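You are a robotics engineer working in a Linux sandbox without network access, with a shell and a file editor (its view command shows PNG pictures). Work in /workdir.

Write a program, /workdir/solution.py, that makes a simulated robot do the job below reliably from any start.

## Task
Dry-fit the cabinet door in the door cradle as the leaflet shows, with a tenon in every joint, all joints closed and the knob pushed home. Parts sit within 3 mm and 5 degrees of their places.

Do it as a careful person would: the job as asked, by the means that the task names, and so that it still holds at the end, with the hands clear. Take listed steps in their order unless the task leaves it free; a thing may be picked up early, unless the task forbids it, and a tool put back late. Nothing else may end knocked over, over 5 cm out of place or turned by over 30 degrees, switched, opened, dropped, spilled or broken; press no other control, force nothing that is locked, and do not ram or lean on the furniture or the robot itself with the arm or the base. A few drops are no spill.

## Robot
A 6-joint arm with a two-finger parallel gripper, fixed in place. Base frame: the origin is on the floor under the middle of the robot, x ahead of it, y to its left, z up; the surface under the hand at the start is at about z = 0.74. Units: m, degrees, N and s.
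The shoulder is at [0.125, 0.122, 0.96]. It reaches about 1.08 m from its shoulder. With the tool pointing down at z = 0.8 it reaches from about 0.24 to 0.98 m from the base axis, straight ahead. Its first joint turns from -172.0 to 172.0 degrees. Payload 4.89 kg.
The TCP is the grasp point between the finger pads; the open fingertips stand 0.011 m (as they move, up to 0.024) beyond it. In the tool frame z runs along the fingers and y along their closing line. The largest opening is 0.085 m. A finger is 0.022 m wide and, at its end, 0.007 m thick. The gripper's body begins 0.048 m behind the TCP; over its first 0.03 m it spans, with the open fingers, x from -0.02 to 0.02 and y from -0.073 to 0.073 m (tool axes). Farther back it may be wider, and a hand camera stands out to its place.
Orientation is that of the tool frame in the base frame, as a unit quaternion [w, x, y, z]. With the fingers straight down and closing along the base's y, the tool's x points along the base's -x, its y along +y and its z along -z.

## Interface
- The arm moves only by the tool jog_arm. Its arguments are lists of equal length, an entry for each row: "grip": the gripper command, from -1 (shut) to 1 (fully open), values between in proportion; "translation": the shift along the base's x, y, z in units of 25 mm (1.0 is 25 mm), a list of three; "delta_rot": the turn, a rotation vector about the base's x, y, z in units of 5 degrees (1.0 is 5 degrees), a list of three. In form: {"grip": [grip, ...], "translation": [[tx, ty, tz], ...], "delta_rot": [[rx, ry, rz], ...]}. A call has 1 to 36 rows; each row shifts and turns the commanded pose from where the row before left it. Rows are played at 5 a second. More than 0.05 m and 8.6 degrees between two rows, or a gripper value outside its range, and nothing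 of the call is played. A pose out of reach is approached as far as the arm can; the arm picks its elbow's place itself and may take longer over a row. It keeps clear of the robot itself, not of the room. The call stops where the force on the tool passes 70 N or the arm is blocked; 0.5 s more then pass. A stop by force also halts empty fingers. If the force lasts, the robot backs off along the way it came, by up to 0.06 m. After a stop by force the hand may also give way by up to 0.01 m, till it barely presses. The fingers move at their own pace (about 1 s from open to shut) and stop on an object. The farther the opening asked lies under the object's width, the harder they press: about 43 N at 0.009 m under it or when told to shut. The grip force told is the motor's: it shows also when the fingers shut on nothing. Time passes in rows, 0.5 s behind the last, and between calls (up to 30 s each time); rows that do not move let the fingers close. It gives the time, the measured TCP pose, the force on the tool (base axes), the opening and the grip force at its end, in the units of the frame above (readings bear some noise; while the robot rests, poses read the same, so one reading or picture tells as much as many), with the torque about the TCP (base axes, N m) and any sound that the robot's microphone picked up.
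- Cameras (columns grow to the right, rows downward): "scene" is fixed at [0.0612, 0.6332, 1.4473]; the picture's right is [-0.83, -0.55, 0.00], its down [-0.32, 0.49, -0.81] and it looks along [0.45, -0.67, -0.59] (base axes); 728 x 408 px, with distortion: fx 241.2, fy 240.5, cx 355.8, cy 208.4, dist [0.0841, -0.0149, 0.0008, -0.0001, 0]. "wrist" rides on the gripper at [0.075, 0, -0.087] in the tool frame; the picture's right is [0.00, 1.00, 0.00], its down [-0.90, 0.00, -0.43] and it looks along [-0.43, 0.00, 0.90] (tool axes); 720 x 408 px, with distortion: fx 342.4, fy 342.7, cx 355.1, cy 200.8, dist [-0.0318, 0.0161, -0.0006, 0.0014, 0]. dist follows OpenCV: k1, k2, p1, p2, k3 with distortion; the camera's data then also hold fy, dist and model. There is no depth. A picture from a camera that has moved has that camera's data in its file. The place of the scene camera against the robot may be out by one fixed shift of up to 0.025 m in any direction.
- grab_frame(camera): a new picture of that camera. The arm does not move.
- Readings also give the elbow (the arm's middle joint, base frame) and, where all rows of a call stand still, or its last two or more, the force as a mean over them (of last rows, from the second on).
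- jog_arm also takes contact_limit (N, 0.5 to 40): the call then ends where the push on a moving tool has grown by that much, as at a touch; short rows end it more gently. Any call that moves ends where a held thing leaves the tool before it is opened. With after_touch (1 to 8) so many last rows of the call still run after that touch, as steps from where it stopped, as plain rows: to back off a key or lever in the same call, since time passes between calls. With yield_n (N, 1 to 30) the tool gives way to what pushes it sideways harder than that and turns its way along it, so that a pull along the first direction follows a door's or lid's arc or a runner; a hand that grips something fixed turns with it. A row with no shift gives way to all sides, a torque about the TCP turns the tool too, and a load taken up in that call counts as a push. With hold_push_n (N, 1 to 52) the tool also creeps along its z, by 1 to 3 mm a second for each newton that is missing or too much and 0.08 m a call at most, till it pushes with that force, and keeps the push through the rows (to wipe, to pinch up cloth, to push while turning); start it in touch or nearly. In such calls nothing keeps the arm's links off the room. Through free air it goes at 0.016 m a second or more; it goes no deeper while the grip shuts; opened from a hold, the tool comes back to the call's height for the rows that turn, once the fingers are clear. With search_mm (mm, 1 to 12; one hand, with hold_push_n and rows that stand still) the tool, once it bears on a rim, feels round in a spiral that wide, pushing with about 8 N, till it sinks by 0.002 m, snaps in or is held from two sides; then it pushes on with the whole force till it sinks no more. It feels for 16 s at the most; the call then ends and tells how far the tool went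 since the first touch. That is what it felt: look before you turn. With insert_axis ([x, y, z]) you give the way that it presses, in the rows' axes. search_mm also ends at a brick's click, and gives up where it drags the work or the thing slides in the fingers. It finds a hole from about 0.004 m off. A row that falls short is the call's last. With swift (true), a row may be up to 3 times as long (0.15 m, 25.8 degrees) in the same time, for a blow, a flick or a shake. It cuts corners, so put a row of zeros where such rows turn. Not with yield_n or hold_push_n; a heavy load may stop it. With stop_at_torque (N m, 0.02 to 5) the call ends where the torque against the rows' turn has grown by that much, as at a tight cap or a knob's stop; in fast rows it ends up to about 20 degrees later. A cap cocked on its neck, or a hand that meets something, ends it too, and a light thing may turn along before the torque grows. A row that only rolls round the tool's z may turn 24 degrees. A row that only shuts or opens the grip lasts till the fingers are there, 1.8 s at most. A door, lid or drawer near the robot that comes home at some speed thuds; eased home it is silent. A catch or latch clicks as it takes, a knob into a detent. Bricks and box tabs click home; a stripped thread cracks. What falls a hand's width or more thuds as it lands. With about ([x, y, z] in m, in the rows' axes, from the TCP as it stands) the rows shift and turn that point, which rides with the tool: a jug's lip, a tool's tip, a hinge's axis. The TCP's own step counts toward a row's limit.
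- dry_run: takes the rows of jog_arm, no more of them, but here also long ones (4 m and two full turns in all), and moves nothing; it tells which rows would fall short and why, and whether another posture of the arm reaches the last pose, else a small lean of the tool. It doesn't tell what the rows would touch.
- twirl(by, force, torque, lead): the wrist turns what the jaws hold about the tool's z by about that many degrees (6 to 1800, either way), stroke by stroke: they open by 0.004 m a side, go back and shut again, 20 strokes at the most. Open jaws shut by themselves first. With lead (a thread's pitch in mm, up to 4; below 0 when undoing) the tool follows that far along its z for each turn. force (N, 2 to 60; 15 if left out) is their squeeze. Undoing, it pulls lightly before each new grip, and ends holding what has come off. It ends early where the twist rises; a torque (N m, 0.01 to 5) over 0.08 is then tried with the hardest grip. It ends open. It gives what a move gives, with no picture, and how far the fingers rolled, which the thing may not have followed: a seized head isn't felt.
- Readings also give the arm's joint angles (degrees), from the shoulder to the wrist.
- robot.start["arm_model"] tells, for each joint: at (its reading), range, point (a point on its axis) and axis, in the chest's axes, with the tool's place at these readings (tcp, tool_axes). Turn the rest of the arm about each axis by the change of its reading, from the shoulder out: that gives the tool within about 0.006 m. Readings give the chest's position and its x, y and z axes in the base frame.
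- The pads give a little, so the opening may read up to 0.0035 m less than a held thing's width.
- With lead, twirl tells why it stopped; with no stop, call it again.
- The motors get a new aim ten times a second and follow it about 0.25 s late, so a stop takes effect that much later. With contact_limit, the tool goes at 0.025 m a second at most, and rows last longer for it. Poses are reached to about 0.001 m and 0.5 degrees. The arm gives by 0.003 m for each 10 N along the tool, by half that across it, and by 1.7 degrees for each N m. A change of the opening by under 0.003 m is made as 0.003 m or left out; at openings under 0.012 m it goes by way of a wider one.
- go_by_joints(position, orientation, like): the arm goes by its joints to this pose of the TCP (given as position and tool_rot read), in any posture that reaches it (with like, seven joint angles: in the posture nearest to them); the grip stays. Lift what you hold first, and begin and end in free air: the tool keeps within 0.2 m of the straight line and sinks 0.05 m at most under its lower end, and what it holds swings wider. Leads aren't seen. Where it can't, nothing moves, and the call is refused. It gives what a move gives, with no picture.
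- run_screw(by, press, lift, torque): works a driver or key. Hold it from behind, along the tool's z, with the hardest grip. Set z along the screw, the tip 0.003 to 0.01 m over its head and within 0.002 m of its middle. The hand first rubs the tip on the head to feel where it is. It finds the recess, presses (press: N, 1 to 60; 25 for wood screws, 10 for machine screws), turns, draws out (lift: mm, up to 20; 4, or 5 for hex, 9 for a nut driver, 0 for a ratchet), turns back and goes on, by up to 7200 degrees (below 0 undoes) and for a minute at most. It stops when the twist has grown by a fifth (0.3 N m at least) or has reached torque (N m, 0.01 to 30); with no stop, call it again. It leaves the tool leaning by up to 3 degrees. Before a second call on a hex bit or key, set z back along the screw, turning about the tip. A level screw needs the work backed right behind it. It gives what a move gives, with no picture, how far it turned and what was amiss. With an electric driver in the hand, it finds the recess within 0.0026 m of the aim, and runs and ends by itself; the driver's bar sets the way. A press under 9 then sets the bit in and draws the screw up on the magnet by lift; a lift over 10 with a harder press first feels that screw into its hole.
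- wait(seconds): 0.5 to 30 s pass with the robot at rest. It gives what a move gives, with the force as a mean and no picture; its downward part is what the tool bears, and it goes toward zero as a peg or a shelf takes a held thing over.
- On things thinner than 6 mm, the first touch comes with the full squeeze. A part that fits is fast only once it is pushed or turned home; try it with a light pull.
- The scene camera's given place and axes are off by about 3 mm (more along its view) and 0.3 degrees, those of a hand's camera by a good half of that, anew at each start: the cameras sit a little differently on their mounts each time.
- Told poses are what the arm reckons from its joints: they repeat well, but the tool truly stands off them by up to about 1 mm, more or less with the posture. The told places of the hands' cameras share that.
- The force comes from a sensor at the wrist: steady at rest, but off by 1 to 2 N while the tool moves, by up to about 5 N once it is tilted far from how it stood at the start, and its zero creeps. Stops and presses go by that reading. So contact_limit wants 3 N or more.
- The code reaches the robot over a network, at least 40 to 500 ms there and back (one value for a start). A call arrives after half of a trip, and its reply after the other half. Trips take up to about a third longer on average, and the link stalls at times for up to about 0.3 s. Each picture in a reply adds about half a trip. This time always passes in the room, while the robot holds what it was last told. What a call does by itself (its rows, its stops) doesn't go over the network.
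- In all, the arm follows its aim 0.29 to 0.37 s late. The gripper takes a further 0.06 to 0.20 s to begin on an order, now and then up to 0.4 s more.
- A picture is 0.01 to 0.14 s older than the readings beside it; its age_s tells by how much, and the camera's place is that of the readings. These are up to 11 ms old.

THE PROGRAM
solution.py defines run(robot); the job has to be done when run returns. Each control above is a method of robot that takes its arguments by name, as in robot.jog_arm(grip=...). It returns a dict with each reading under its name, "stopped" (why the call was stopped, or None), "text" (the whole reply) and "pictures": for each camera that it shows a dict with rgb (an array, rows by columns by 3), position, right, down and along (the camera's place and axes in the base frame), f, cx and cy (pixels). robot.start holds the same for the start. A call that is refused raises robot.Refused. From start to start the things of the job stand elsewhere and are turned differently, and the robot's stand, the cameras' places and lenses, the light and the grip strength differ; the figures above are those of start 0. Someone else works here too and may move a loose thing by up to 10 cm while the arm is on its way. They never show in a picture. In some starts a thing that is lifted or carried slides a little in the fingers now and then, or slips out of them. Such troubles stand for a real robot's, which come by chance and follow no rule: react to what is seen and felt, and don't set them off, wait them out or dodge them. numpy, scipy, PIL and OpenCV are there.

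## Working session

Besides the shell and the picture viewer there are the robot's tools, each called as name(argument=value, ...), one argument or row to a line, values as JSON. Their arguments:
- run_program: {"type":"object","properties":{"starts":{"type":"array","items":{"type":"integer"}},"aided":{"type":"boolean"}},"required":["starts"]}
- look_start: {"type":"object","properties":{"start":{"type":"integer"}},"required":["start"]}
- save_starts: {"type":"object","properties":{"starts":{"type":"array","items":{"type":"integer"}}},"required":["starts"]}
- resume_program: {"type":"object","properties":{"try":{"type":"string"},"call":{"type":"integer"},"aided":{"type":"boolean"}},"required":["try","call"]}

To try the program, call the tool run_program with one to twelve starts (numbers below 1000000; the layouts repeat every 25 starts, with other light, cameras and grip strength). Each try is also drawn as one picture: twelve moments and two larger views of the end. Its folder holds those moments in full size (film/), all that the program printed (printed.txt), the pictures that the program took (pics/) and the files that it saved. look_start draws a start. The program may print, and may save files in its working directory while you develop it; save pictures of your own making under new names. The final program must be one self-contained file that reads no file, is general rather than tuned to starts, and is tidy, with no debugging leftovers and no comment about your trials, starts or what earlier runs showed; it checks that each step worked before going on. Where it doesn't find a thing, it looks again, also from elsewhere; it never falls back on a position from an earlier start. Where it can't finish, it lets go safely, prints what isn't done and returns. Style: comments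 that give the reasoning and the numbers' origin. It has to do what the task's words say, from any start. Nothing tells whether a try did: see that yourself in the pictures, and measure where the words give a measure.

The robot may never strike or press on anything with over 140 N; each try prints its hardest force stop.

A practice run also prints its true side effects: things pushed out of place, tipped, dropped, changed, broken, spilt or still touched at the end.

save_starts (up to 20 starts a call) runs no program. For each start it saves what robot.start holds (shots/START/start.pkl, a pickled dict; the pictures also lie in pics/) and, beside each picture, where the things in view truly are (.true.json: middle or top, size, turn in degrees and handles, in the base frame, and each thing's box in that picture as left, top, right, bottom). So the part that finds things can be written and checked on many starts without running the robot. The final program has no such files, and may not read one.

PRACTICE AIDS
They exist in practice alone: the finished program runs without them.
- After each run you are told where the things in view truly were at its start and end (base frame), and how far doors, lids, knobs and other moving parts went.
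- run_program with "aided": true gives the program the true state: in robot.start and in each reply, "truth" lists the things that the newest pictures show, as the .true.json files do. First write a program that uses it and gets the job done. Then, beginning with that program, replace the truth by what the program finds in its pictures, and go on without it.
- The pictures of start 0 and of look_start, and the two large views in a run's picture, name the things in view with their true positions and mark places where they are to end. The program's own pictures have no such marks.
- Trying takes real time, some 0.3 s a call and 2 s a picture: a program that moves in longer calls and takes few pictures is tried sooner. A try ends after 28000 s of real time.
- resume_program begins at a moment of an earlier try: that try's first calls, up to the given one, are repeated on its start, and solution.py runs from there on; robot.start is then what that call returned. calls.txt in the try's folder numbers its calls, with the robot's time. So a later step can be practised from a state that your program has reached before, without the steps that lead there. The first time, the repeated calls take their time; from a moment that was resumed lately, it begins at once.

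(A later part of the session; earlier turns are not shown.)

```bash
cd /workdir; cat src/g_job.py | head -520
```

```text
# ---------------------------------------------------------------------------------------------
# Taking stock of the bench
# ---------------------------------------------------------------------------------------------

BOTH_WAYS = [UPRIGHT, turn(z=180)]
# Things of like outline are searched for together; then each proves to be one of these.
STILES = [(BORED_STILE, way) for way in BOTH_WAYS] + [(PLAIN_STILE, UPRIGHT)]
RAILS = [(TWIN_RAIL, UPRIGHT)] + [(END_RAIL, way) for way in BOTH_WAYS]
STOCK = {CRADLE: 1, BLOCK: 1, STAND: 1, PLAIN_STILE: 1, BORED_STILE: 1, END_RAIL: 2, TWIN_RAIL: 1,
         TENON: 6, PANEL: 2, KNOB: 1}


def room_round(cradle):
    """The bench and its neighbours, the wall behind them, and the robot's own stand."""
    return np.array([bench_frame(cradle) @ box(-2 * END, 2 * END, FRONT, BACK + 10, -TABLE, 0),
                     bench_frame(cradle) @ box(-2 * END, 2 * END, BACK + 10, BACK + 100, 0, 900),
                     box(-250, 200, -200, 200, 0, 820)])


def overhead(spot, yaw=0.0):
    """An attitude of the tool for looking down on a spot; far out it leans so as to reach."""
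    lean = np.interp(norm(spot[:2]), (750, 1000), (10, -12))
    return turn(z=np.degrees(np.arctan2(spot[1], spot[0]))) @ turn(y=lean) @ turn(z=yaw) @ DOWN


class Bench:
    """Finds the things, and keeps the pictures in which nothing has been moved yet."""

    def __init__(self, hand):
        self.hand = hand
        self.things = hand.things
        self.views = []
        self.cradle = None
        self.missing = []  # parts that are gone and not found again so far

    def survey(self, offset):
        """Twelve overlapping views of the bench, from above the leaflet's top (265 mm)."""
        self.hand.open_to(WIDEST)
        views = []
        for row, (x, tilt) in enumerate(((520, 20), (670, 12), (820, 0))):
            for y in (-450, -210, 30, 270)[::1 - row % 2 * 2]:
                self.hand.travel(within_reach(shift(*offset) @ shift(x, y, TABLE + 350) @ turn(y=tilt) @ DOWN))
                views.append(self.hand.look())
        return views

    def look_closer(self, thing, aside):
        """Two views of a thing from either side, with the hand over all loose parts."""
        spot, yaw = thing.place * (1, 1, 0) + Z * corners(thing.boxes)[:, 2].max(), 0
        if thing.shape is BORED_STILE:  # its two long faces must show, to tell which has the bore
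            yaw = (heading(thing.pose) - heading(overhead(spot)) + 90) % 180 - 90
        views = self.hand.look_at([spot], overhead(spot, yaw), OVER_LOOSE_PARTS + 125 - spot[2], (-aside, aside))
        self.views += views
        return views

    def find(self, survey, variants, number=1, floors=(TABLE,)):
        """Find things of like outline; `variants` lists the (shape, turn) that they may prove to be."""
        shape = variants[0][0]
        spread = on_level(2, 1 if shape.half.max() > 100 else 4)
        ranked = []
        for floor in floors:
            for score, pose in survey.candidates(shape, resting(shape, UPRIGHT, floor), 6 + 2 * number):
                thing = Thing(shape, pose)
                if self.has_room(thing, floor):
                    fit(thing, survey.views, self.things, spread)
                    ranked.append((score + weakest_agreement(thing, survey.views, self.things), floor, thing))
        for _, floor, thing in sorted(ranked, key=lambda entry: -entry[0])[:number + 4]:
            if number == 0 or not self.has_room(thing, floor):
                continue
            close = self.look_closer(thing, 130 if shape is BORED_STILE else 55)
            views = survey.views + close
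            fit(thing, views, self.things, spread)
            rivals = sorted((Thing(shape, thing.pose @ turned) for shape, turned in variants),
                            key=lambda variant: -evidence(variant, views, self.things))
            thing = rivals[0]
            fit(thing, views, self.things, spread, search=False)
            note("find", thing.shape.name, thing.place, weakest_agreement(thing, views, self.things), agreement(thing, close, self.things), np.array([evidence(r, views, self.things) for r in rivals]))
            if weakest_agreement(thing, views, self.things) > SEEN:
                self.things.append(thing)
                number -= 1

    def has_room(self, thing, floor):
        """Whether a thing could be there: clear of what is known, and with something under it."""
        known = boxes_of(self.things)
        if floor > TABLE and clearance(shift(z=-3) @ thing.boxes, known) > 0:
            return False
        return clearance(grown(thing.boxes, -3), known) > 0

    def calibrate(self):
        targets = [thing for thing in self.things if thing.shape not in (LEAFLET, TENON, PANEL, KNOB)]
        calibrate(targets, self.views, self.things)
        note("mount", (inv(CAMERA) @ self.hand.arm.lens.mount)[:3, 3], rotation_between(UPRIGHT, inv(CAMERA) @ self.hand.arm.lens.mount))

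    def find_cradle(self, survey):
        """Find the cradle.  Views of it with the hand turned either way show the camera's mount."""
        for _, pose in survey.candidates(CRADLE, shift(z=TABLE), 3):
            cradle = Thing(CRADLE, pose)
            for yaw, x in ((90, 135), (90, -135), (-90, -135), (-90, 135)):
                attitude = turn(z=yaw) @ turn(y=5) @ DOWN
                self.views += self.hand.look_at([apply(pose, (x, 0, 20))], attitude, 280, asides=(0,))
            self.hand.arm.lens.mount = CAMERA
            fit(cradle, self.views, self.things, on_level(2, 0.5))
            calibrate([cradle], self.views, self.things)
            note("cradle", cradle.place, weakest_agreement(cradle, self.views, self.things))
            if weakest_agreement(cradle, self.views, self.things) > SEEN:
                self.cradle = cradle
                self.things.append(cradle)
                return True
        return False

    def face_cradle(self):
        """Turn the cradle's model so that its -y is the side on which KNOB SIDE is printed."""
        x, y = np.meshgrid(np.arange(-36, 37, 1.0), np.arange(35, 42, 1.0))
        ink = []
        for side in (-1, 1):
            points = apply(self.cradle.pose, np.c_[x.ravel(), side * y.ravel(), 0.5 + CRADLE_FLOOR + 0 * x.ravel()])
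            contrasts = [0.0]
            for view in self.views:
                seen = view.sees(points, grown(boxes_of(self.things, [self.cradle]), 4))
                if seen.mean() > 0.4:
                    red = view.sample(view.project(points[seen])[None])[0, :, 0]
                    contrasts.append(abs(np.diff(red)).mean() / red.mean())
            ink.append(np.percentile(contrasts, 75))
        note("ink", np.array(ink) * 100)
        if ink[1] > ink[0]:
            self.cradle.pose = self.cradle.pose @ turn(z=180)

    def face_bore(self, stile):
        """Turn the bored stile's model so that its bore is on the side where one shows."""
        poses, views = [stile.pose @ way for way in BOTH_WAYS], []
        for aside in (130, 200, 90, 260):
            views += self.look_closer(stile, aside)
            contrasts = [bore_contrast(pose, views, self.things) for pose in poses]
            note("bore", contrasts)
            # A hidden side counts as lying between a blank one and a bored one.
            contrasts = [BORE_SEEN if contrast is None else contrast for contrast in contrasts]
            if max(contrasts) > 3 * min(contrasts):
                break
        stile.pose = poses[np.argmax(contrasts)]

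    def holder_places(self, shape, without=()):
        """The poses of a shape in the vacant sockets or slots that are made for it."""
        poses = [thing.pose @ shift(*place) for thing in self.things for place in HOLDERS.get((shape, thing.shape), ())]
        parts = boxes_of((thing for thing in self.things if thing.shape not in (BLOCK, STAND)), without)
        return [pose for pose in poses if clearance(pose @ shape.boxes, parts) > 0]

    def fill_holder(self, shape):
        parts = [Thing(shape, pose) for pose in self.holder_places(shape)]
        self.things += parts
        for part in parts:
            if fit(part, self.views, self.things, on_level(0.7, 0.7)) < SEEN - 0.1:
                self.things.remove(part)

    def take_stock(self, offset):
        self.views = self.survey(offset)
        survey = Survey(list(self.views))
        self.things[:] = [survey.leaflet()]
        if not self.find_cradle(survey):
            return
        self.hand.room = room_round(self.cradle)
        survey = Survey(list(self.views))
        self.find(survey, [(BLOCK, way) for way in BOTH_WAYS])
        self.find(survey, [(STAND, UPRIGHT)])
        self.calibrate()
        self.fill_holder(TENON)
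        self.fill_holder(PANEL)
        self.find(survey, STILES, 2)
        self.find(survey, RAILS, 3)
        self.find(survey, [(KNOB, UPRIGHT)], floors=(TABLE, TABLE + CRADLE_FLOOR))
        self.calibrate()
        self.face_cradle()

    def find_everything(self):
        """Take stock; if anything is lacking, do it anew from other viewpoints."""
        for offset in ((0, 0, 0), (60, 110, 0), (-50, -110, 0)):
            self.take_stock(offset)
            shapes = [thing.shape for thing in self.things]
            lacking = [shape.name for shape, number in STOCK.items() if shapes.count(shape) < number]
            note("stock", lacking)
            if not lacking:
                self.views = []
                return
        raise Failed(f"not found: {', '.join(lacking)}")

    def look_around(self, spot, height):
        """Views of a spot from above and from four sides."""
        views = []
        for yaw, asides in ((0, (-0.45, 0, 0.45)), (-80 * np.sign(spot[1] + 100), (-0.45, 0.45))):
            views += self.hand.look_at([spot], overhead(spot, yaw), height, height * np.array(asides), inset=24)
        return views

    def recover(self, part, guesses=()):
        """Find a part that has fallen or been moved, and whatever else has moved near it.  The
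        larger things come first, so that their edges are explained when the smaller are sought."""
        hand = self.hand
        self.things[:] = [thing for thing in self.things if thing is not part]
        self.missing = [thing for thing in self.missing if thing is not part]
        hand.open_to(WIDEST)
        views = self.look_around(np.r_[part.place[:2], TABLE], 350)
        strays = [part] + [thing for thing in self.things if hand.is_gone(thing, views)]
        self.things[:] = [thing for thing in self.things if thing not in strays]
        for stray in sorted(strays, key=lambda thing: -thing.shape.half.max()):
            if stray is part:
                if not (self.find_among(part, guesses, views) or self.track_down(part, views, everywhere=True)):
                    raise Failed(f"the {part.shape.name} is lost")
                self.things.append(part)
            elif not hand.is_gone(stray, views) or self.track_down(stray, views, everywhere=False):
                self.things.append(stray)
            else:  # it may lie under something; it is sought again when it is needed
                self.missing.append(stray)

    def find_among(self, part, poses, views):
        """Tell whether the views show a part at about one of these poses; if so, it gets that pose."""
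        ranked = []
        for pose in poses:
            trial = Thing(part.shape, pose)
            fit(trial, views, self.things, resting_spread(trial, 1.5) + freedom(UPRIGHT, (0, 0, 0.7), (0, 0, 0)))
            ranked.append((weakest_agreement(trial, views, self.things), trial.pose))
        score, pose = max(ranked, key=lambda entry: entry[0], default=(0, None))
        note("holder", np.array([s for s, _ in ranked]), pose is not None and pose[:3, 3])
        if score > SEEN + 0.1:
            part.pose = pose
        return score > SEEN + 0.1

    def track_down(self, part, views, everywhere):
        """Seek a thing in its holder, near its last place and then, if need be, all over the bench."""
        spot, views, decoys = np.r_[part.place[:2], TABLE], list(views), []
        if self.find_among(part, self.holder_places(part.shape), views):
            return True
        for scatter, offset in ((80, None), (130, (0, 0, 0)), (130, None), (300, (60, 110, 0)), (300, None)):
            if offset:
                if not everywhere:
                    break
                views += self.survey(offset)
            if (guess := self.hunt(part.shape, views, decoys, spot, scatter)) is None:
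                continue
            part.pose = guess
            note("guess", part.place, part.pose[2, :3])
            self.things.append(part)
            top, size = corners(part.boxes)[:, 2].max(), part.shape.half.max()
            close = self.look_around(part.place, top - part.place[2] + 150 + size / 2)
            self.things.remove(part)
            views += close[::2]
            if (guess := self.hunt(part.shape, close, [], part.place, 8 + size / 8)) is not None:
                part.pose = make_out(part.shape, guess, close, self.things, Relief(self.things))
                note("found", part.shape.name, part.place, part.pose[2, :3], weakest_agreement(part, close, self.things))
                if likelihood(part, close, self.things) > SEEN:
                    part.strayed = True
                    return True
            decoys.append(Thing(part.shape, part.pose))
        part.pose = shift(*spot)
        return False

    def hunt(self, shape, views, decoys, spot, scatter):
        traces = [Traces(view, self.things + decoys, self.cradle) for view in views]
        return hunt(shape, traces, Relief(self.things), spot, scatter) if traces else None


# ---------------------------------------------------------------------------------------------
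# The job
# ---------------------------------------------------------------------------------------------

class Seat:
    """A part's place in the door, in the cradle's frame.

    The part goes in along `way`, by `depth` from first touch to home.  `guides` lists the
    (seat, point) where it first meets other parts; None stands for the cradle.
    """

    def __init__(self, name, shape, pose, depth, guides, way=-Z):
        self.name, self.shape, self.pose, self.depth, self.way = name, shape, pose, depth, way
        tip = apply(shift(*-depth * way) @ pose, (0, 0, -shape.half[2]))
        self.guides = [(guide, np.array([x, *tip[1:]])) for guide, x in guides]
        self.part = None


def door_seats():
    """The seats in the order of the leaflet."""
    stile_top = CRADLE_FLOOR + 45
    rail_top = stile_top + 110
    proud = 40 - MORTISE_DEPTH  # how far a tenon stands out
    sides = ("first", "middle", "last")
    bottom = Seat("plain stile", PLAIN_STILE, shift(z=stile_top - 22.5), 22, [(None, -135), (None, 135)])
    lower = [Seat(f"{side} lower tenon", TENON, shift(x, 0, stile_top + proud - 20), MORTISE_DEPTH,
                  [(bottom, x - 7), (bottom, x + 7)]) for side, x in zip(sides, MORTISES)]
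    rails = [Seat(f"{side} rail", END_RAIL if x else TWIN_RAIL,
                  shift(x, 0, stile_top + 55) @ turn(z=180 * (x > 0)), proud, [(tenon, x)])
             for side, x, tenon in zip(sides, MORTISES, lower)]
    panels = [Seat(f"{side} panel", PANEL, shift(x, 0, stile_top - GROOVE_DEPTH + 62),
                   110 + GROOVE_DEPTH, [(a, x - 45), (b, x + 45)])
              for side, x, a, b in zip(sides[::2], (-63.5, 63.5), rails, rails[1:])]
    upper = [Seat(f"{side} upper tenon", TENON, shift(x, 0, rail_top + proud - 20), MORTISE_DEPTH,
                  [(rail, x - 7), (rail, x + 7)]) for side, x, rail in zip(sides, MORTISES, rails)]
    top = Seat("bored stile", BORED_STILE, shift(z=rail_top + 22.5), proud, list(zip(upper, MORTISES)))
    knob = Seat("knob", KNOB, top.pose @ shift(0, -10 - 6.2, BORE_HEIGHT) @ turn(x=90), 13.8, [(top, 0)], Y)
    return [bottom, *lower, *rails, *panels, *upper, top, knob]


YAWS = sorted(range(-150, 181, 30), key=abs)  # of the hand, the easiest first


class Missed(Failed):
    """The held part did not go in; it is clear of the door again."""


class Job:
    def __init__(self, robot):
        self.hand = Hand(robot)
        self.arm = self.hand.arm
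        self.things = self.hand.things
        self.bench = Bench(self.hand)
        self.seats = door_seats()
        self.symmetry = None    # which way round the held part is to go in
        self.knob_home = False  # whether the fingers have measured it so
        self.last_remedy = None  # (part, method) with which a stray part was last shifted
        self.snags = []          # (place, direction) where a dragged part stayed behind

    @property
    def cradle(self):
        return self.bench.cradle

    def loose(self, *shapes):
        return [thing for thing in self.things if thing.shape in shapes and not thing.fixed]

    def along(self, *vector):
        """A vector in the cradle's axes, in base axes."""
        return self.cradle.pose[:3, :3] @ vector

    def entry(self, seat):
        """The part's pose at first touch, following its guides as they were last seen."""
        drawn = np.array([point for _, point in seat.guides])
        seen = [apply(inv(self.cradle.pose) @ guide.part.pose @ inv(guide.pose), point) if guide else point
                for guide, point in seat.guides]
        off, xs = seen - drawn, drawn[:, 0] - seat.pose[0, 3]
        slope = np.polyfit(xs, off[:, 1], 1)[0] if len(xs) > 1 else 0.0
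        off[:, 1] -= slope * xs
        middle = (off.max(0) + off.min(0)) / 2
        return self.cradle.pose @ nudged(seat.pose, np.r_[middle - seat.depth * seat.way, 0, 0, np.degrees(slope)])

    def home(self, seat):
        return shift(*seat.depth * self.along(*seat.way)) @ self.entry(seat)

    def occupant(self, seat, short=0.0):
        """The part, if any, that was last seen in this seat or up to `short` mm short of home.
        Its model is turned the seat's way round.  The task allows 3 mm and 5 degrees."""
        home = self.home(seat)
        for part in self.loose(seat.shape):
            off = (part.place - home[:3, 3]) @ self.cradle.pose[:3, :3]
            off += seat.way * np.clip(-off @ seat.way, 0, short)
            for way in seat.shape.symmetries:
                twist = rotation_between(home, part.pose @ way)
                if abs(off).max() < 2.2 and norm(twist) < (20 if seat.shape is KNOB else 4):
                    part.pose = part.pose @ way
                    return part
        return None

    def tool_at_entry(self, seat):
        return self.entry(seat) @ self.symmetry @ inv(self.hand.in_tool)

    def leading_end(self, seat):
        """The two corners (tool frame) with which the held part goes in."""
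        x, _, z = seat.shape.half * (seat.shape is not KNOB, 1, 1)
        return apply(self.hand.in_tool @ inv(self.symmetry), [(-x, 0, -z), (x, 0, -z)])

    def parking_spots(self, part, others):
        """Four places on the open table, within easy reach and near the part, the best first."""
        ranked = []
        for u, v in itertools.product(range(70 - END, END - 60, 30), range(FRONT + 70, BACK - 60, 30)):
            x, y, _ = apply(bench_frame(self.cradle), (u, v, 0))
            column = box(x - 25, x + 25, y - 25, y + 25, TABLE, TABLE + 300)
            room = min(clearance(column[None], others, 110), END - 25 - abs(u), v - FRONT - 25)
            ranked.append((norm(part.place[:2] - (x, y)) / 8 + max(0, abs(np.hypot(x, y) - 630) - 120) / 2 - room, x, y))
        spots = []
        for _, *spot in sorted(ranked):
            if len(spots) < 4 and all(norm(np.subtract(spot, other)) > 120 for other in spots):
                spots.append(spot)
        return spots

    def plan(self, part, goals, approach, for_fitting):
        """The hand's plan.  A panel that is more askew than it can be in a slot goes by way of the
        open table, to be squared up there."""
        hand = self.hand
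        if part.shape is not PANEL or (abs(part.pose[2, :2]) < np.radians((2, 8))).all():
            return hand.plan(part, goals, approach, for_fitting)
        others = boxes_of(self.things, [part])
        poses = (shift(*spot) @ turn(z=yaw) @ resting(PANEL, way) for spot in self.parking_spots(part, others)
                 for yaw in YAWS for way in (UPRIGHT, *UPSIDE_DOWN))
        poses = [pose for pose in poses if clearance(pose @ PANEL.boxes, others) > 30]
        cost, first, pose = hand.plan(part, poses or [part.pose], 40 * Z, for_fitting=False)
        if not (poses and first):
            return np.inf, None, None
        more, grasp, goal = hand.plan(part, goals, approach, for_fitting=True, start=pose, after=first)
        if grasp := copy.copy(grasp):
            grasp.stopover = first, pose
        return cost + more, grasp, goal

    def slots(self, panel):
        """The poses in which a panel can stand in a vacant slot."""
        return [pose @ way for pose in self.bench.holder_places(PANEL, [panel]) for way in PANEL.symmetries]

    def resting_places(self, part, avoid):
        """Poses in which a part can be set down: for each group of attitudes, a list for each spot."""
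        if part.shape is PANEL:
            return [[self.slots(part)]]
        # Behind the door there will be little room, and an upright part gains nothing in its own place.
        behind = bench_frame(self.cradle) @ box(-120, 120, 0, 250, 0, 10)
        others = np.concatenate([boxes_of(self.things, [] if part.pose[2, 2] > 0.99 else [part]), avoid, [behind]])
        spots = self.parking_spots(part, others)
        # The wrist cannot turn far enough for a knob whose peg points away from the robot.
        yaws = YAWS[:7] if part.shape is KNOB else YAWS

        def poses_at(spot, attitudes):
            poses = (shift(*spot) @ turn(z=yaw) @ resting(part.shape, attitude) for yaw in yaws for attitude in attitudes)
            return [pose for pose in poses if clearance(pose @ part.shape.boxes, others) > 20]

        return [[poses_at(spot, attitudes) for spot in spots] for attitudes in ATTITUDES[part.shape]]

    def moves(self, part, avoid):
        """Yields (grasp, goal, nearer) for ways to set a part down, the most useful first; `nearer`
        are the poses that are nearer to upright than that goal."""
        nearer = []
        for group in self.resting_places(part, avoid):
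            for goals in group:
                while goals and (plan := self.plan(part, goals, 40 * Z, for_fitting=False))[1]:
                    _, grasp, goal = plan
                    yield grasp, goal, nearer
                    goals = [other for other in goals if abs(other - goal)[:, 2:].max() > 0.1]
            nearer = sum(group, nearer)

    def restage(self, part, avoid=NO_BOXES):
        """Set a part down in the open, upright or else, if possible, so that it can be turned on
        from there; tell whether it could be reached."""
        hand, chosen = self.hand, None
        for grasp, goal, nearer in itertools.islice(self.moves(part, avoid), 30):
            leads_on = not nearer or hand.plan(part, nearer, 40 * Z, for_fitting=False, start=goal)[1]
            if leads_on or not chosen:
                chosen = grasp, goal
            if leads_on:
                break
        if chosen:
            grasp, goal = chosen
            note("park", part.shape.name, 0.0, goal[:3, 3], goal[2, :3])
            hand.take(part, grasp)
            hand.put_down(goal)
            if part.shape is KNOB:  # it may roll
                self.bench.recover(part)
        return bool(chosen)

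    def way_out(self, part, tool, movable, gain):
        """The shifts, one after the other, by which a lying part is dragged into the open or at least
        gains that much room; or None.  A panel that lies on the bench goes to its front edge, where
        it is to overhang.  The way leads through `movable` parts only if it must."""
        hand, others, bench = self.hand, boxes_of(self.things, [part]), bench_frame(self.cradle)
        walls = boxes_of(self.things, [part, *movable])
        walls = walls[[not part.rests_on(wall[None]) for wall in walls]]
        obstacles, soft = hand.obstacles([part, *movable]), boxes_of(movable)
        # It may sink to the bench on the way.
        column = np.concatenate([shift(z=z) @ part.boxes for z in (0, TABLE + part.shape.half.min() - part.place[2])])
        both = np.concatenate([column, tool @ hand_boxes(0)])
        start, first_room = apply(inv(bench), part.place), clearance(column, walls, 60)
        to_edge = part.shape is PANEL and part.place[2] < TABLE + 5
        queue, done = [(0, [(0, 0)])], set()
        while queue:
            cost, path = heapq.heappop(queue)
            x, y = path[-1]
            if (x, y) in done or abs(start[0] + x) > END - 85:
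                continue
            done.add((x, y))
            move = shift(*bench[:3, :2] @ (x, y))
            room = clearance(move @ column, walls, 60)
            gap = min(room - min(first_room - 1, 5), hand.gap([move @ tool], hand_boxes(0), obstacles) - 2)
            if gap < 0:
                continue
            # With its middle 18 mm inside the edge the panel is safe from falling.
            inside, out = start[1] + y - FRONT - 18, norm((move @ part.pose)[:2, 3])
            if (inside < 5 if to_edge else inside > 40) and 450 < out < 880 and clearance(move @ column, others, 60) > 45:
                return np.array([*path, (x, y - inside * to_edge)]) @ bench[:3, :2].T
            if room > first_room + gain and inside > 40:
                return np.array(path) @ bench[:3, :2].T
            crowding = clearance(move @ both, soft)
            toll = 1 + max(0, 20 - min(gap, crowding)) / 5 + 20 * (crowding < 2)
            snags = [way @ bench[:3, :2] for place, way in self.snags if norm(apply(move, part.place) - place) < 60]
            for dx, dy in itertools.product((-10, 0, 10), repeat=2):
                if inside + dy > -5:
                    length = np.hypot(dx, dy) * (1 + 50 * sum(way @ (dx, dy) > 5 for way in snags))
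                    heapq.heappush(queue, (cost + toll * length, path + [(x + dx, y + dy)]))
        return None

    def drag_out(self, part):
        """Drag a lying part to where it can be taken, or some of the way, or first clear that way;
        tell whether any of this worked."""
        sky = part.place + 500 * Z
        top = sky - Z * first_hit(sky, -Z[None], part.boxes)
        movable = [other for other in self.loose(*ATTITUDES) if other is not part and not part.rests_on(other.boxes)]
        # Leaning, the fingers bear on the rim of their ends, 11 mm off their axis.
        stances = (0, 0), (20, 11), (-20, -11), (0, 6), (0, -6), (35, 11), (-35, -11), (55, 11), (-55, -11)
        for gain, (lean, aside), yaw in itertools.product((np.inf, 25, 10), stances, YAWS):
            tool = shift(*top) @ turn(z=yaw) @ turn(y=lean) @ DOWN @ shift(aside, 0, -fingertip(0))
            if (path := self.way_out(part, tool, movable, gain)) is None:
                continue
            both = np.concatenate([part.boxes, tool @ hand_boxes(0)])
            swept = np.concatenate([shift(*offset) @ both for offset in path])
            in_way = [other for other in movable
                      if clearance(swept, other.boxes) < min(2, clearance(part.boxes, other.boxes) - 1)]
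            if not in_way:
                note("drag", part.shape.name, gain, lean, aside, yaw, len(path), path[-1])
                self.hand.drag(tool, np.diff(path, axis=0))
                places, part.pose = part.place + path, shift(*path[-1]) @ part.pose
                self.bench.recover(part)
                if len(ahead := places[norm(places - part.place, axis=1).argmin():]) > 4:
                    self.snags.append((part.place, unit(ahead[3] - ahead[0])))
                return True
            if any(self.restage(other, grown(swept, 30)) for other in in_way):
                return True
        return False

    def topple(self, part):
        """Pull a part that stands against something over by its top edge; tell whether there was a way."""
        hand, others, face = self.hand, boxes_of(self.things, [part]), part.pose[:3, 1]
        level = unit(np.cross(face, Z))
        uphill = np.cross(level, face)
```

```bash
cd /workdir; sed -n 520,888p src/g_job.py
```

```text
        uphill = np.cross(level, face)
        half, half_height = abs(np.array([level, uphill]) @ part.pose[:3, :3]) @ part.shape.half
        for sign, share, lean, way in itertools.product((1, -1), (0, 0.35, -0.35, 0.7, -0.7), (0, 10, 20), BOTH_WAYS):
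            away = sign * np.cross(Z, level)
            sky = part.place + share * half * level + sign * (part.shape.half[1] - 0.1) * face + 500 * uphill
            brow = sky - uphill * first_hit(sky, -uphill[None], part.boxes)
            # It falls once its top is a third of its height beyond its foot.
            pull = 2 * half_height * (0.35 - min(0, uphill @ away)) * away
            # The fingertips, 22 mm wide, reach 4 mm in over the edge.
            tool = shift(*brow - 4 * away) @ turn(*lean * np.cross(Z, away)) @ shift(*11 * away)
            tool[:3, :3] = tool[:3, :3] @ np.c_[away, np.cross(Z, away), Z]
            tool = tool @ way @ DOWN @ shift(z=-fingertip(0))
            fall = rod(brow + 3 * away, brow + 2 * half_height * away, level, half, 0.75 * half_height)
            tools = [shift(*offset) @ tool for offset in (25 * Z, 0 * Z, pull / 2, pull)]
            if clearance(fall[None], others) > 0 and hand.gap(tools, hand_boxes(0), hand.obstacles([part])) > 1:
                note("drag", "topple", part.shape.name, share, lean, pull)
                hand.drag(tool, [pull / 6] * 6)
                part.pose = shift(*half_height * away) @ part.pose
                self.bench.recover(part)
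                return True
        return False

    def shove_out(self, part):
        """Push a leaning part sideways off what it leans on; tell whether there was a way."""
        face = part.pose[:3, 1 if abs(part.pose[2, 1]) > 0.1 else 0]
        hand, level = self.hand, unit(np.cross(face, Z))
        uphill = np.cross(level, face)
        half, half_slope = abs(np.array([level, uphill]) @ part.pose[:3, :3]) @ part.shape.half
        length, others = min(2 * half, 90) + 40, boxes_of(self.things, [part])

        def room(way, boxes):
            return min(clearance(shift(*along * way) @ grown(part.boxes, -2.5), boxes) for along in np.linspace(20, length, 6))

        # It must not take along what is to stay where it is.
        ways = sorted((way for way in (level, -level) if room(way, boxes_of(self.loose(BLOCK, STAND))) > 0),
                      key=lambda way: -room(way, others))
        # Most of the friction is at its foot, so it turns least when pushed under its middle.
        for way, share, lean, yaw in itertools.product(ways, (-0.4, 0, 0.3), (0, 25), YAWS):
            tip = part.place - (half + 20) * way + share * half_slope * uphill - 4 * Z
            leaning = turn(*np.cross(20 * way + lean * unit(tip * (1, 1, 0)), Z))  # the fingertips lead
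            tool = shift(*tip) @ leaning @ turn(z=yaw) @ DOWN @ shift(z=-fingertip(0))
            tools = [shift(*along * way) @ tool for along in np.linspace(0, length, 8)]
            if (hand.gap(tools, hand_boxes(0), hand.obstacles([part])) > 2
                    and clearance(tool @ hand_boxes(0), part.boxes) > 4):
                note("drag", "shove", part.shape.name, share, lean, yaw, length * way)
                hand.shove(tool, length * way)
                part.pose = shift(*0.6 * length * way) @ part.pose
                self.bench.recover(part)
                return True
        return False

    def make_room(self, part):
        """Push the stand 25 mm away from a part that it hems in, with the fingertips in its middle
        pocket; tell whether that could be done.  Once is all, as it must stay within 50 mm."""
        hand, stands = self.hand, self.loose(STAND)
        for stand, way, lean in itertools.product(stands, BOTH_WAYS, (0, 10, -10)):
            if stand.strayed or clearance(stand.boxes, part.boxes) > 20:
                continue
            away = stand.pose[:3, 0] * np.sign((stand.place - part.place) @ stand.pose[:3, 0])
            tool = stand.pose @ shift(z=5) @ turn(x=lean) @ way @ DOWN @ shift(z=-fingertip(0))
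            push = (13 + 25) * away  # the fingertips have 13 mm of play there
            riders = [other for other in self.loose(PANEL) if other is not part and other.rests_on(stand.boxes)]
            if (hand.gap([shift(z=60) @ tool, tool, shift(*push) @ tool], hand_boxes(0), hand.obstacles([stand])) > 2
                    and clearance(shift(*25 * away) @ stand.boxes, boxes_of(self.things, [stand, part, *riders])) > 3):
                note("drag", "room", lean, push)
                hand.shove(tool, push)
                stand.strayed = True
                for thing in (stand, *riders):
                    thing.pose = shift(*25 * away) @ thing.pose
                self.bench.recover(part)
                return True
        return False

    def free(self, part):
        """Do one thing that makes a part easier to take, or gets it out of the way."""
        if self.restage(part):
            return
        tilt = np.degrees(np.arccos(min(1, abs(part.pose[2, :3]).max())))
        steep = abs(part.pose[2, 1]) < 0.6 and part.shape is not KNOB
        # One that sticks in a slot or socket would take its holder along.
        stuck = steep and clearance(grown(part.boxes, -2), boxes_of(self.loose(BLOCK, STAND))) < 0
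        # On a slope the dragging fingertips may slide off, and over 25 degrees they will.
        remedies = [remedy for remedy, suits in ((self.topple, steep and (tilt > 4 or part.shape is PANEL)),
                                                 (self.shove_out, tilt > 4), (self.drag_out, tilt < 25),
                                                 (self.make_room, True))
                    if suits and part.strayed and not stuck]
        for remedy in sorted(remedies, key=lambda remedy: (part, remedy) == self.last_remedy):
            if remedy(part):
                self.last_remedy = part, remedy
                return
        gaps = {other: clearance(other.boxes, part.boxes, 100) for other in self.loose(*ATTITUDES) if other is not part}
        if not any(self.restage(other, grown(part.boxes, 90)) for other in sorted(gaps, key=gaps.get) if gaps[other] < 100):
            raise Failed(f"the {part.shape.name} cannot be reached")

    def fetch(self, seat):
        """Take a part for this seat: one that has strayed, or else the easiest.  Where a part first
        had to be set down elsewhere, do only that; tell whether one is in the hand."""
        hand, home = self.hand, self.cradle.pose @ seat.pose
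        goals = [home @ symmetry for symmetry in seat.shape.symmetries]
        if not self.loose(seat.shape):
            raise Lost(next(part for part in self.bench.missing if part.shape is seat.shape))
        if seat.shape is BORED_STILE:
            self.bench.face_bore(*self.loose(BORED_STILE))
        plans = []
        for part in self.loose(seat.shape):
            cost, grasp, goal = self.plan(part, goals, -(seat.depth + 20) * self.along(*seat.way), for_fitting=True)
            plans.append((not part.strayed, cost + norm(part.place[:2]) / 500, part, grasp, goal))
        _, cost, part, grasp, goal = min(plans, key=lambda plan: plan[:2])
        for other in self.loose(PANEL, *ATTITUDES):
            if other is not part and clearance(grown(home @ seat.shape.boxes, 6), other.boxes) < 0:
                self.free(other)
                return False
        note("plan", seat.name, cost, grasp and np.r_[np.degrees(np.arcsin(grasp.tool[2, 0])), grasp.back[2, 3], grasp.width, grasp.tool[0, 3]])
        if grasp is None:
            self.free(part)
            return False
        self.symmetry = inv(home) @ goal
        hand.open_to(WIDEST)
        self.sight(seat, self.entry(seat) @ self.symmetry @ grasp.tool)
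        hand.take(part, grasp)
        return True

    def sight(self, seat, tool):
        """Measure a seat's guides with the arm nearly as it will stand to put the part in, so
        that the arm's own errors are the same both times."""
        hand = self.hand
        if seat.shape is KNOB:
            views = []
            for offset in ((0, -45, 20), (35, -25, 0), (-35, -25, 0), (0, -15, -12)):
                if Posture(shift(*self.along(*offset)) @ tool).possible:
                    hand.travel(shift(*self.along(*offset)) @ tool)
                    views.append(hand.look())
        else:
            mouth = apply(self.cradle.pose, [point for _, point in seat.guides])
            views = hand.look_at(mouth if norm(mouth[0] - mouth[-1]) > 80 else [mouth.mean(0)], tool, 135)
        for guide in dict.fromkeys(guide.part if guide else self.cradle for guide, _ in seat.guides):
            spread = freedom(guide.pose, (0.6, 0.6, 0.4), (0.15, 0.15, 0.3 if guide.shape.half[0] > 100 else 0.8))
            if fit(guide, views, self.things, spread) < SEEN - 0.1:
                raise Failed(f"the {guide.shape.name} that is to take the {seat.name} does not show")
        note("bore at door", seat.shape is KNOB and bore_contrast(guide.pose, views, self.things))
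        if seat.shape is KNOB and (bore_contrast(self.seats[-2].part.pose, views, self.things) or 1) < BORE_SEEN:
            raise Failed("no bore shows on the knob side")

    def dip_into_cradle(self, seat):
        """The slot is only 1 mm wider than the stile, too little to aim both ends at.  So one long
        edge is dipped in first and laid against the slot's wall, which squares the stile."""
        hand, edge = self.hand, shift(0, 10, -22.5)

        def tool(x, y, z, roll):
            rolled = shift(x, y, z) @ edge @ turn(x=-roll) @ inv(edge)
            return self.entry(seat) @ rolled @ self.symmetry @ inv(hand.in_tool)

        for x in (0, 0.8, -0.8, 0, 1.6, -1.6):
            hand.travel(tool(0, -1.5, 30, 10))
            hand.check_hold()
            if not hand.lower(tool(x, -1.5, 4, 10)):
                continue
            hand.settle(tool(x, -1.5, 2.5, 10), self.leading_end(seat), 0.4)
            # Bearing on one end, the stile would turn in the fingers from about 4 N on.
            if not hand.feel_down((3.3, 1.4), 1.5):
                self.arm.follow([tool(x, *step) for step in ((0, -2.2, 10), (1.1, -2.2, 10), (1.1, -2.7, 6),
                                                             (1.1, -3.5, 3), (1.1, -5, 0), (0, -6, 0))],
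                                contact_limit=14)
                return
            self.arm.move_by(12 * Z)
        raise Missed(f"the {seat.name} does not go into the cradle")

    def feel_into_joint(self, seat):
        """Feel the part into its guides; where it bears on a rim, lift it and aim a little aside.
        The chamfers of tenons and panels take up 1.6 mm."""
        hand = self.hand
        for x, y in ((0, 0), (0, 1), (0, -1), (1, 0), (-1, 0), (0, 0), (0, 2), (0, -2), (2, 0), (-2, 0)):
            # From lower down, the hole's rim would show right behind the part's own edge.
            hand.travel(shift(z=40) @ self.tool_at_entry(seat))
            hand.check_hold()
            aim = shift(*self.along(x, y, 2.5)) @ self.tool_at_entry(seat)
            if not hand.lower(shift(z=1.5) @ aim):
                continue
            hand.settle(aim, self.leading_end(seat), 0.25)
            if not hand.feel_down((3.5, 1.5, 1.5, 1.5), 2.8 if seat.shape is BORED_STILE else 4.5):
                return
            self.arm.move_by(12 * Z)
        raise Missed(f"the {seat.name} does not go in")

    def press_home(self, seat):
        """Go down till the part stops.  If that is short of home, either it has slid down in the
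        fingers, or it sticks and is eased to one side."""
        arm = self.arm

        def short():
            return arm.tool[2, 3] - self.tool_at_entry(seat)[2, 3] + seat.depth

        for x, y in ((0, 0.5), (0, -1), (0.6, 0.5), (-1.2, 0), (0.6, 1), (0, -2), (0, 1)):
            arm.move_by(-(short() + 8) * Z, pace=3.5, contact_limit=8)
            note("down", short(), arm.force, arm.reading["stopped"] is not None)
            if short() > 2.5:
                self.hand.check_hold()
            if short() < 2.5:
                return
            arm.move_by(1.5 * Z)
            arm.move_by(self.along(x, y, 0))
        lack = short()
        arm.move_by((seat.depth - lack + 12) * Z, pace=6)
        raise Missed(f"the {seat.name} sticks {lack:.0f} mm short of home")

    def slide_knob_in(self, seat):
        """The loose door rocks back under 0.4 N, so the peg can't be pushed in.  It keeps the door
        rocked back by 3 mm and seeks the spot where the door's own weight slips the bore onto it:
        in a spiral while it is on the face, and away from the wall that it feels once it is in."""
        hand, arm, stile = self.hand, self.arm, self.seats[-2].part
        # The peg has 0.9 mm of play; these points are 0.75 mm apart and reach 3 mm out.
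        radii = 0.75 * np.sqrt(np.arange(50) / np.pi)
        angles = 2 * np.pi * radii / 0.75
        spiral = np.c_[radii * np.cos(angles), 0 * radii, radii * np.sin(angles)]

        hand.travel(shift(*self.along(0, -12, 0)) @ self.tool_at_entry(seat))
        hand.check_hold()
        entry, upright = self.tool_at_entry(seat), stile.pose
        hand.settle(shift(*self.along(0, -2.5, 0)) @ entry, self.leading_end(seat), 0.25)
        arm.move_by(0 * Z, rest=4)
        free, step, face, deepest, on_face = arm.force, 5.5 * Y, np.inf, -np.inf, [0 * X] * 2
        for _ in spiral[1:]:
            # The arm follows only steps of over 1 mm, so a smaller one is made by way of a step back.
            rows = [-2.4 * Y, step - step[1] * Y + 2.4 * Y] if step[1] < 2.4 else []
            rows += [step[1] * Y / 2] * 2 + [0 * Y] * 4
            arm.play([np.r_[self.along(*row), 0, 0, 0] for row in rows], contact_limit=8)
            wall = (arm.force - free) @ self.cradle.pose[:3, :3] * (1, 0, 1)
            rocking = Thing(stile.shape, upright @ shift(y=2))
            seen = fit(rocking, [hand.look()], self.loose(KNOB), freedom(upright, (0.5, 2.5, 0.3), (1, 0.1, 0.2)))
            rocked = (inv(upright) @ rocking.pose)[1, 3]
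            x, y, z = (arm.tool - entry)[:3, 3] @ self.cradle.pose[:3, :3]
            at, depth = np.array([x, 0, z]), y - rocked
            note("peg", np.r_[x, y, z], "rocked", rocked, "depth", depth, wall, seen)
            if depth > 8 or seen < SEEN:
                break
            face = min(face, depth)
            inside = depth > min(face + 0.35, 2)
            if not inside:
                on_face.append(wall)
            wall = wall - np.median(on_face, axis=0)  # the sensor's zero creeps
            if depth > deepest + 0.35:  # half of the peg's chamfer, and more than the reading's noise
                deepest, centre, turns = depth, at, 0
            # On the face, friction alone makes up to 0.9 N.  Arm and pads give by 0.25 mm for each N.
            if norm(wall) > (0.5 if inside else 1) and (inside or norm(at) < 2):
                centre, turns = at + 0.2 * unit(wall) + 0.25 * wall, 0
            elif rocked > 2:
                turns += 1
            step = centre + spiral[turns] - at + Y * (3.3 - rocked) * (abs(3.3 - rocked) > 1.2)
        if depth < 6.5:  # not deep enough to carry the knob's weight
            arm.move_by(self.along(0, -35, 0), pace=2)
            raise Missed("the knob does not go in")
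        arm.move_by(self.along(0, -rocked, 0), pace=2.4)

    def pinch_knob(self, seat):
        """Push the knob home with one finger on its head and the other behind the stile."""
        hand, arm, stile = self.hand, self.arm, self.seats[-2].part
        width = 20 + 40 - seat.depth
        middle = stile.pose @ shift(0, 10 - width / 2, BORE_HEIGHT - 12 + fingertip(width))
        hand.open_to(width + 26)
        tool = min((middle @ way @ DOWN for way in BOTH_WAYS), key=lambda tool: abs(Posture(tool).roll))
        hand.travel(shift(z=45) @ tool)
        hand.settle(shift(z=35) @ tool, [(0, 0, 12)], 0.4)
        if arm.move_by(tool[:3, 3] - arm.tool[:3, 3], pace=4, contact_limit=5):
            arm.grip(width + 10)
            arm.grip(width + 4)
            arm.grip(0)
        note("pinch", arm.opening, arm.force)
        closed = arm.opening
        arm.grip(width + 26)
        arm.move_by(45 * Z, pace=8)
        return closed < width + 1

    def check(self, seat, part):
        """Measure a part that should be in its seat."""
        part.pose = home = self.home(seat)
        views = self.hand.look_at_part(part, self.arm.tool, 135)
        slant = 0.2 if seat.shape.half[0] > 100 else 0.6
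        seen = fit(part, views, self.things, freedom(home, (1, 1, 1), (0.5, slant, slant)))
        note("check", seen, (inv(home) @ part.pose)[:3, 3], rotation_between(UPRIGHT, inv(home) @ part.pose))
        if seen < SEEN - 0.05:
            raise Lost(part)

    def put_back(self):
        """Set the held part down where it was taken; a panel goes into a slot, where it cannot fall."""
        hand, obstacles = self.hand, self.hand.obstacles()
        slots = self.slots(hand.held) if hand.held.shape is PANEL else []
        slots = [pose for pose in slots if hand.rate(hand.grasp, pose @ hand.grasp.tool, 40 * Z, obstacles) < np.inf]
        hand.put_down(min(slots, key=lambda pose: norm(pose - hand.source), default=hand.source))

    def advance(self, seat):
        """Take the next step towards filling a seat."""
        hand = self.hand
        if hand.held:  # it did not go in; a new look at the seat and a new hold may do better
            self.put_back()
        elif seat.shape is KNOB and (knob := self.occupant(seat, short=9)):
            self.knob_home = self.pinch_knob(seat)
            self.check(seat, knob)
        elif self.fetch(seat):
            if seat.shape is KNOB:
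                self.slide_knob_in(seat)
                hand.let_go()
            else:
                (self.dip_into_cradle if seat.shape is PLAIN_STILE else self.feel_into_joint)(seat)
                self.press_home(seat)
                self.check(seat, hand.let_go())

    def recover(self, part, seat):
        """Find a part again.  One that was meant for this seat may have fallen into it, or part way."""
        shorts = np.arange(0, seat.depth, 3) if part.shape is seat.shape else ()
        self.bench.recover(part, [shift(*-short * self.along(*seat.way)) @ self.home(seat) for short in shorts])

    def fill(self, seat):
        misses = 0
        for _ in range(20):
            try:
                self.advance(seat)
            except Slipped:
                part = self.hand.drop_load()
                note("fell", part.shape.name, part.place)
                self.arm.move_by(40 * Z)
                self.recover(part, seat)
            except Lost as lost:
                note("lost", lost.part.shape.name, lost.part.place)
                self.recover(lost.part, seat)
            except Missed:
                note("failed", _tb.format_exc().split(':')[-1].strip())
                if (misses := misses + 1) == 4:
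                    raise
                continue
            seat.part = self.occupant(seat) if seat.shape is not KNOB or self.knob_home else None
            if seat.part:
                seat.part.fixed = True
                return
        raise Failed(f"the {seat.name} could not be put in")

    def withdraw(self):
        """Set down what is still held, and take the hand up and away from the door."""
        hand = self.hand
        with contextlib.suppress(Failed):
            if hand.held:
                self.put_back()
        with contextlib.suppress(Failed):
            if self.arm.holding:
                self.arm.move_by(-350 * Z, contact_limit=4)
                hand.let_go()
            hand.travel(shift(520, -100, TABLE + 350) @ DOWN)

    def run(self):
        try:
            self.bench.find_everything()
            for seat in self.seats:
                self.fill(seat)
            # The bored stile is at its height only while all the joints under it are closed.
            top = self.seats[-2]
            top.part.fixed = False
            self.check(top, top.part)
            top.part = self.occupant(top)
            if not top.part:
                raise Failed("the door has opened")
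            print("The door is fitted together and the knob is home.")
        except (Failed, self.arm.robot.Refused) as failure:
            print(f"Stopped: {failure}.  Not in place:", ", ".join(seat.name for seat in self.seats if not seat.part))
            note("failed", _tb.format_exc()[-700:])
        self.withdraw()


def run(robot):
    Job(robot).run()
```

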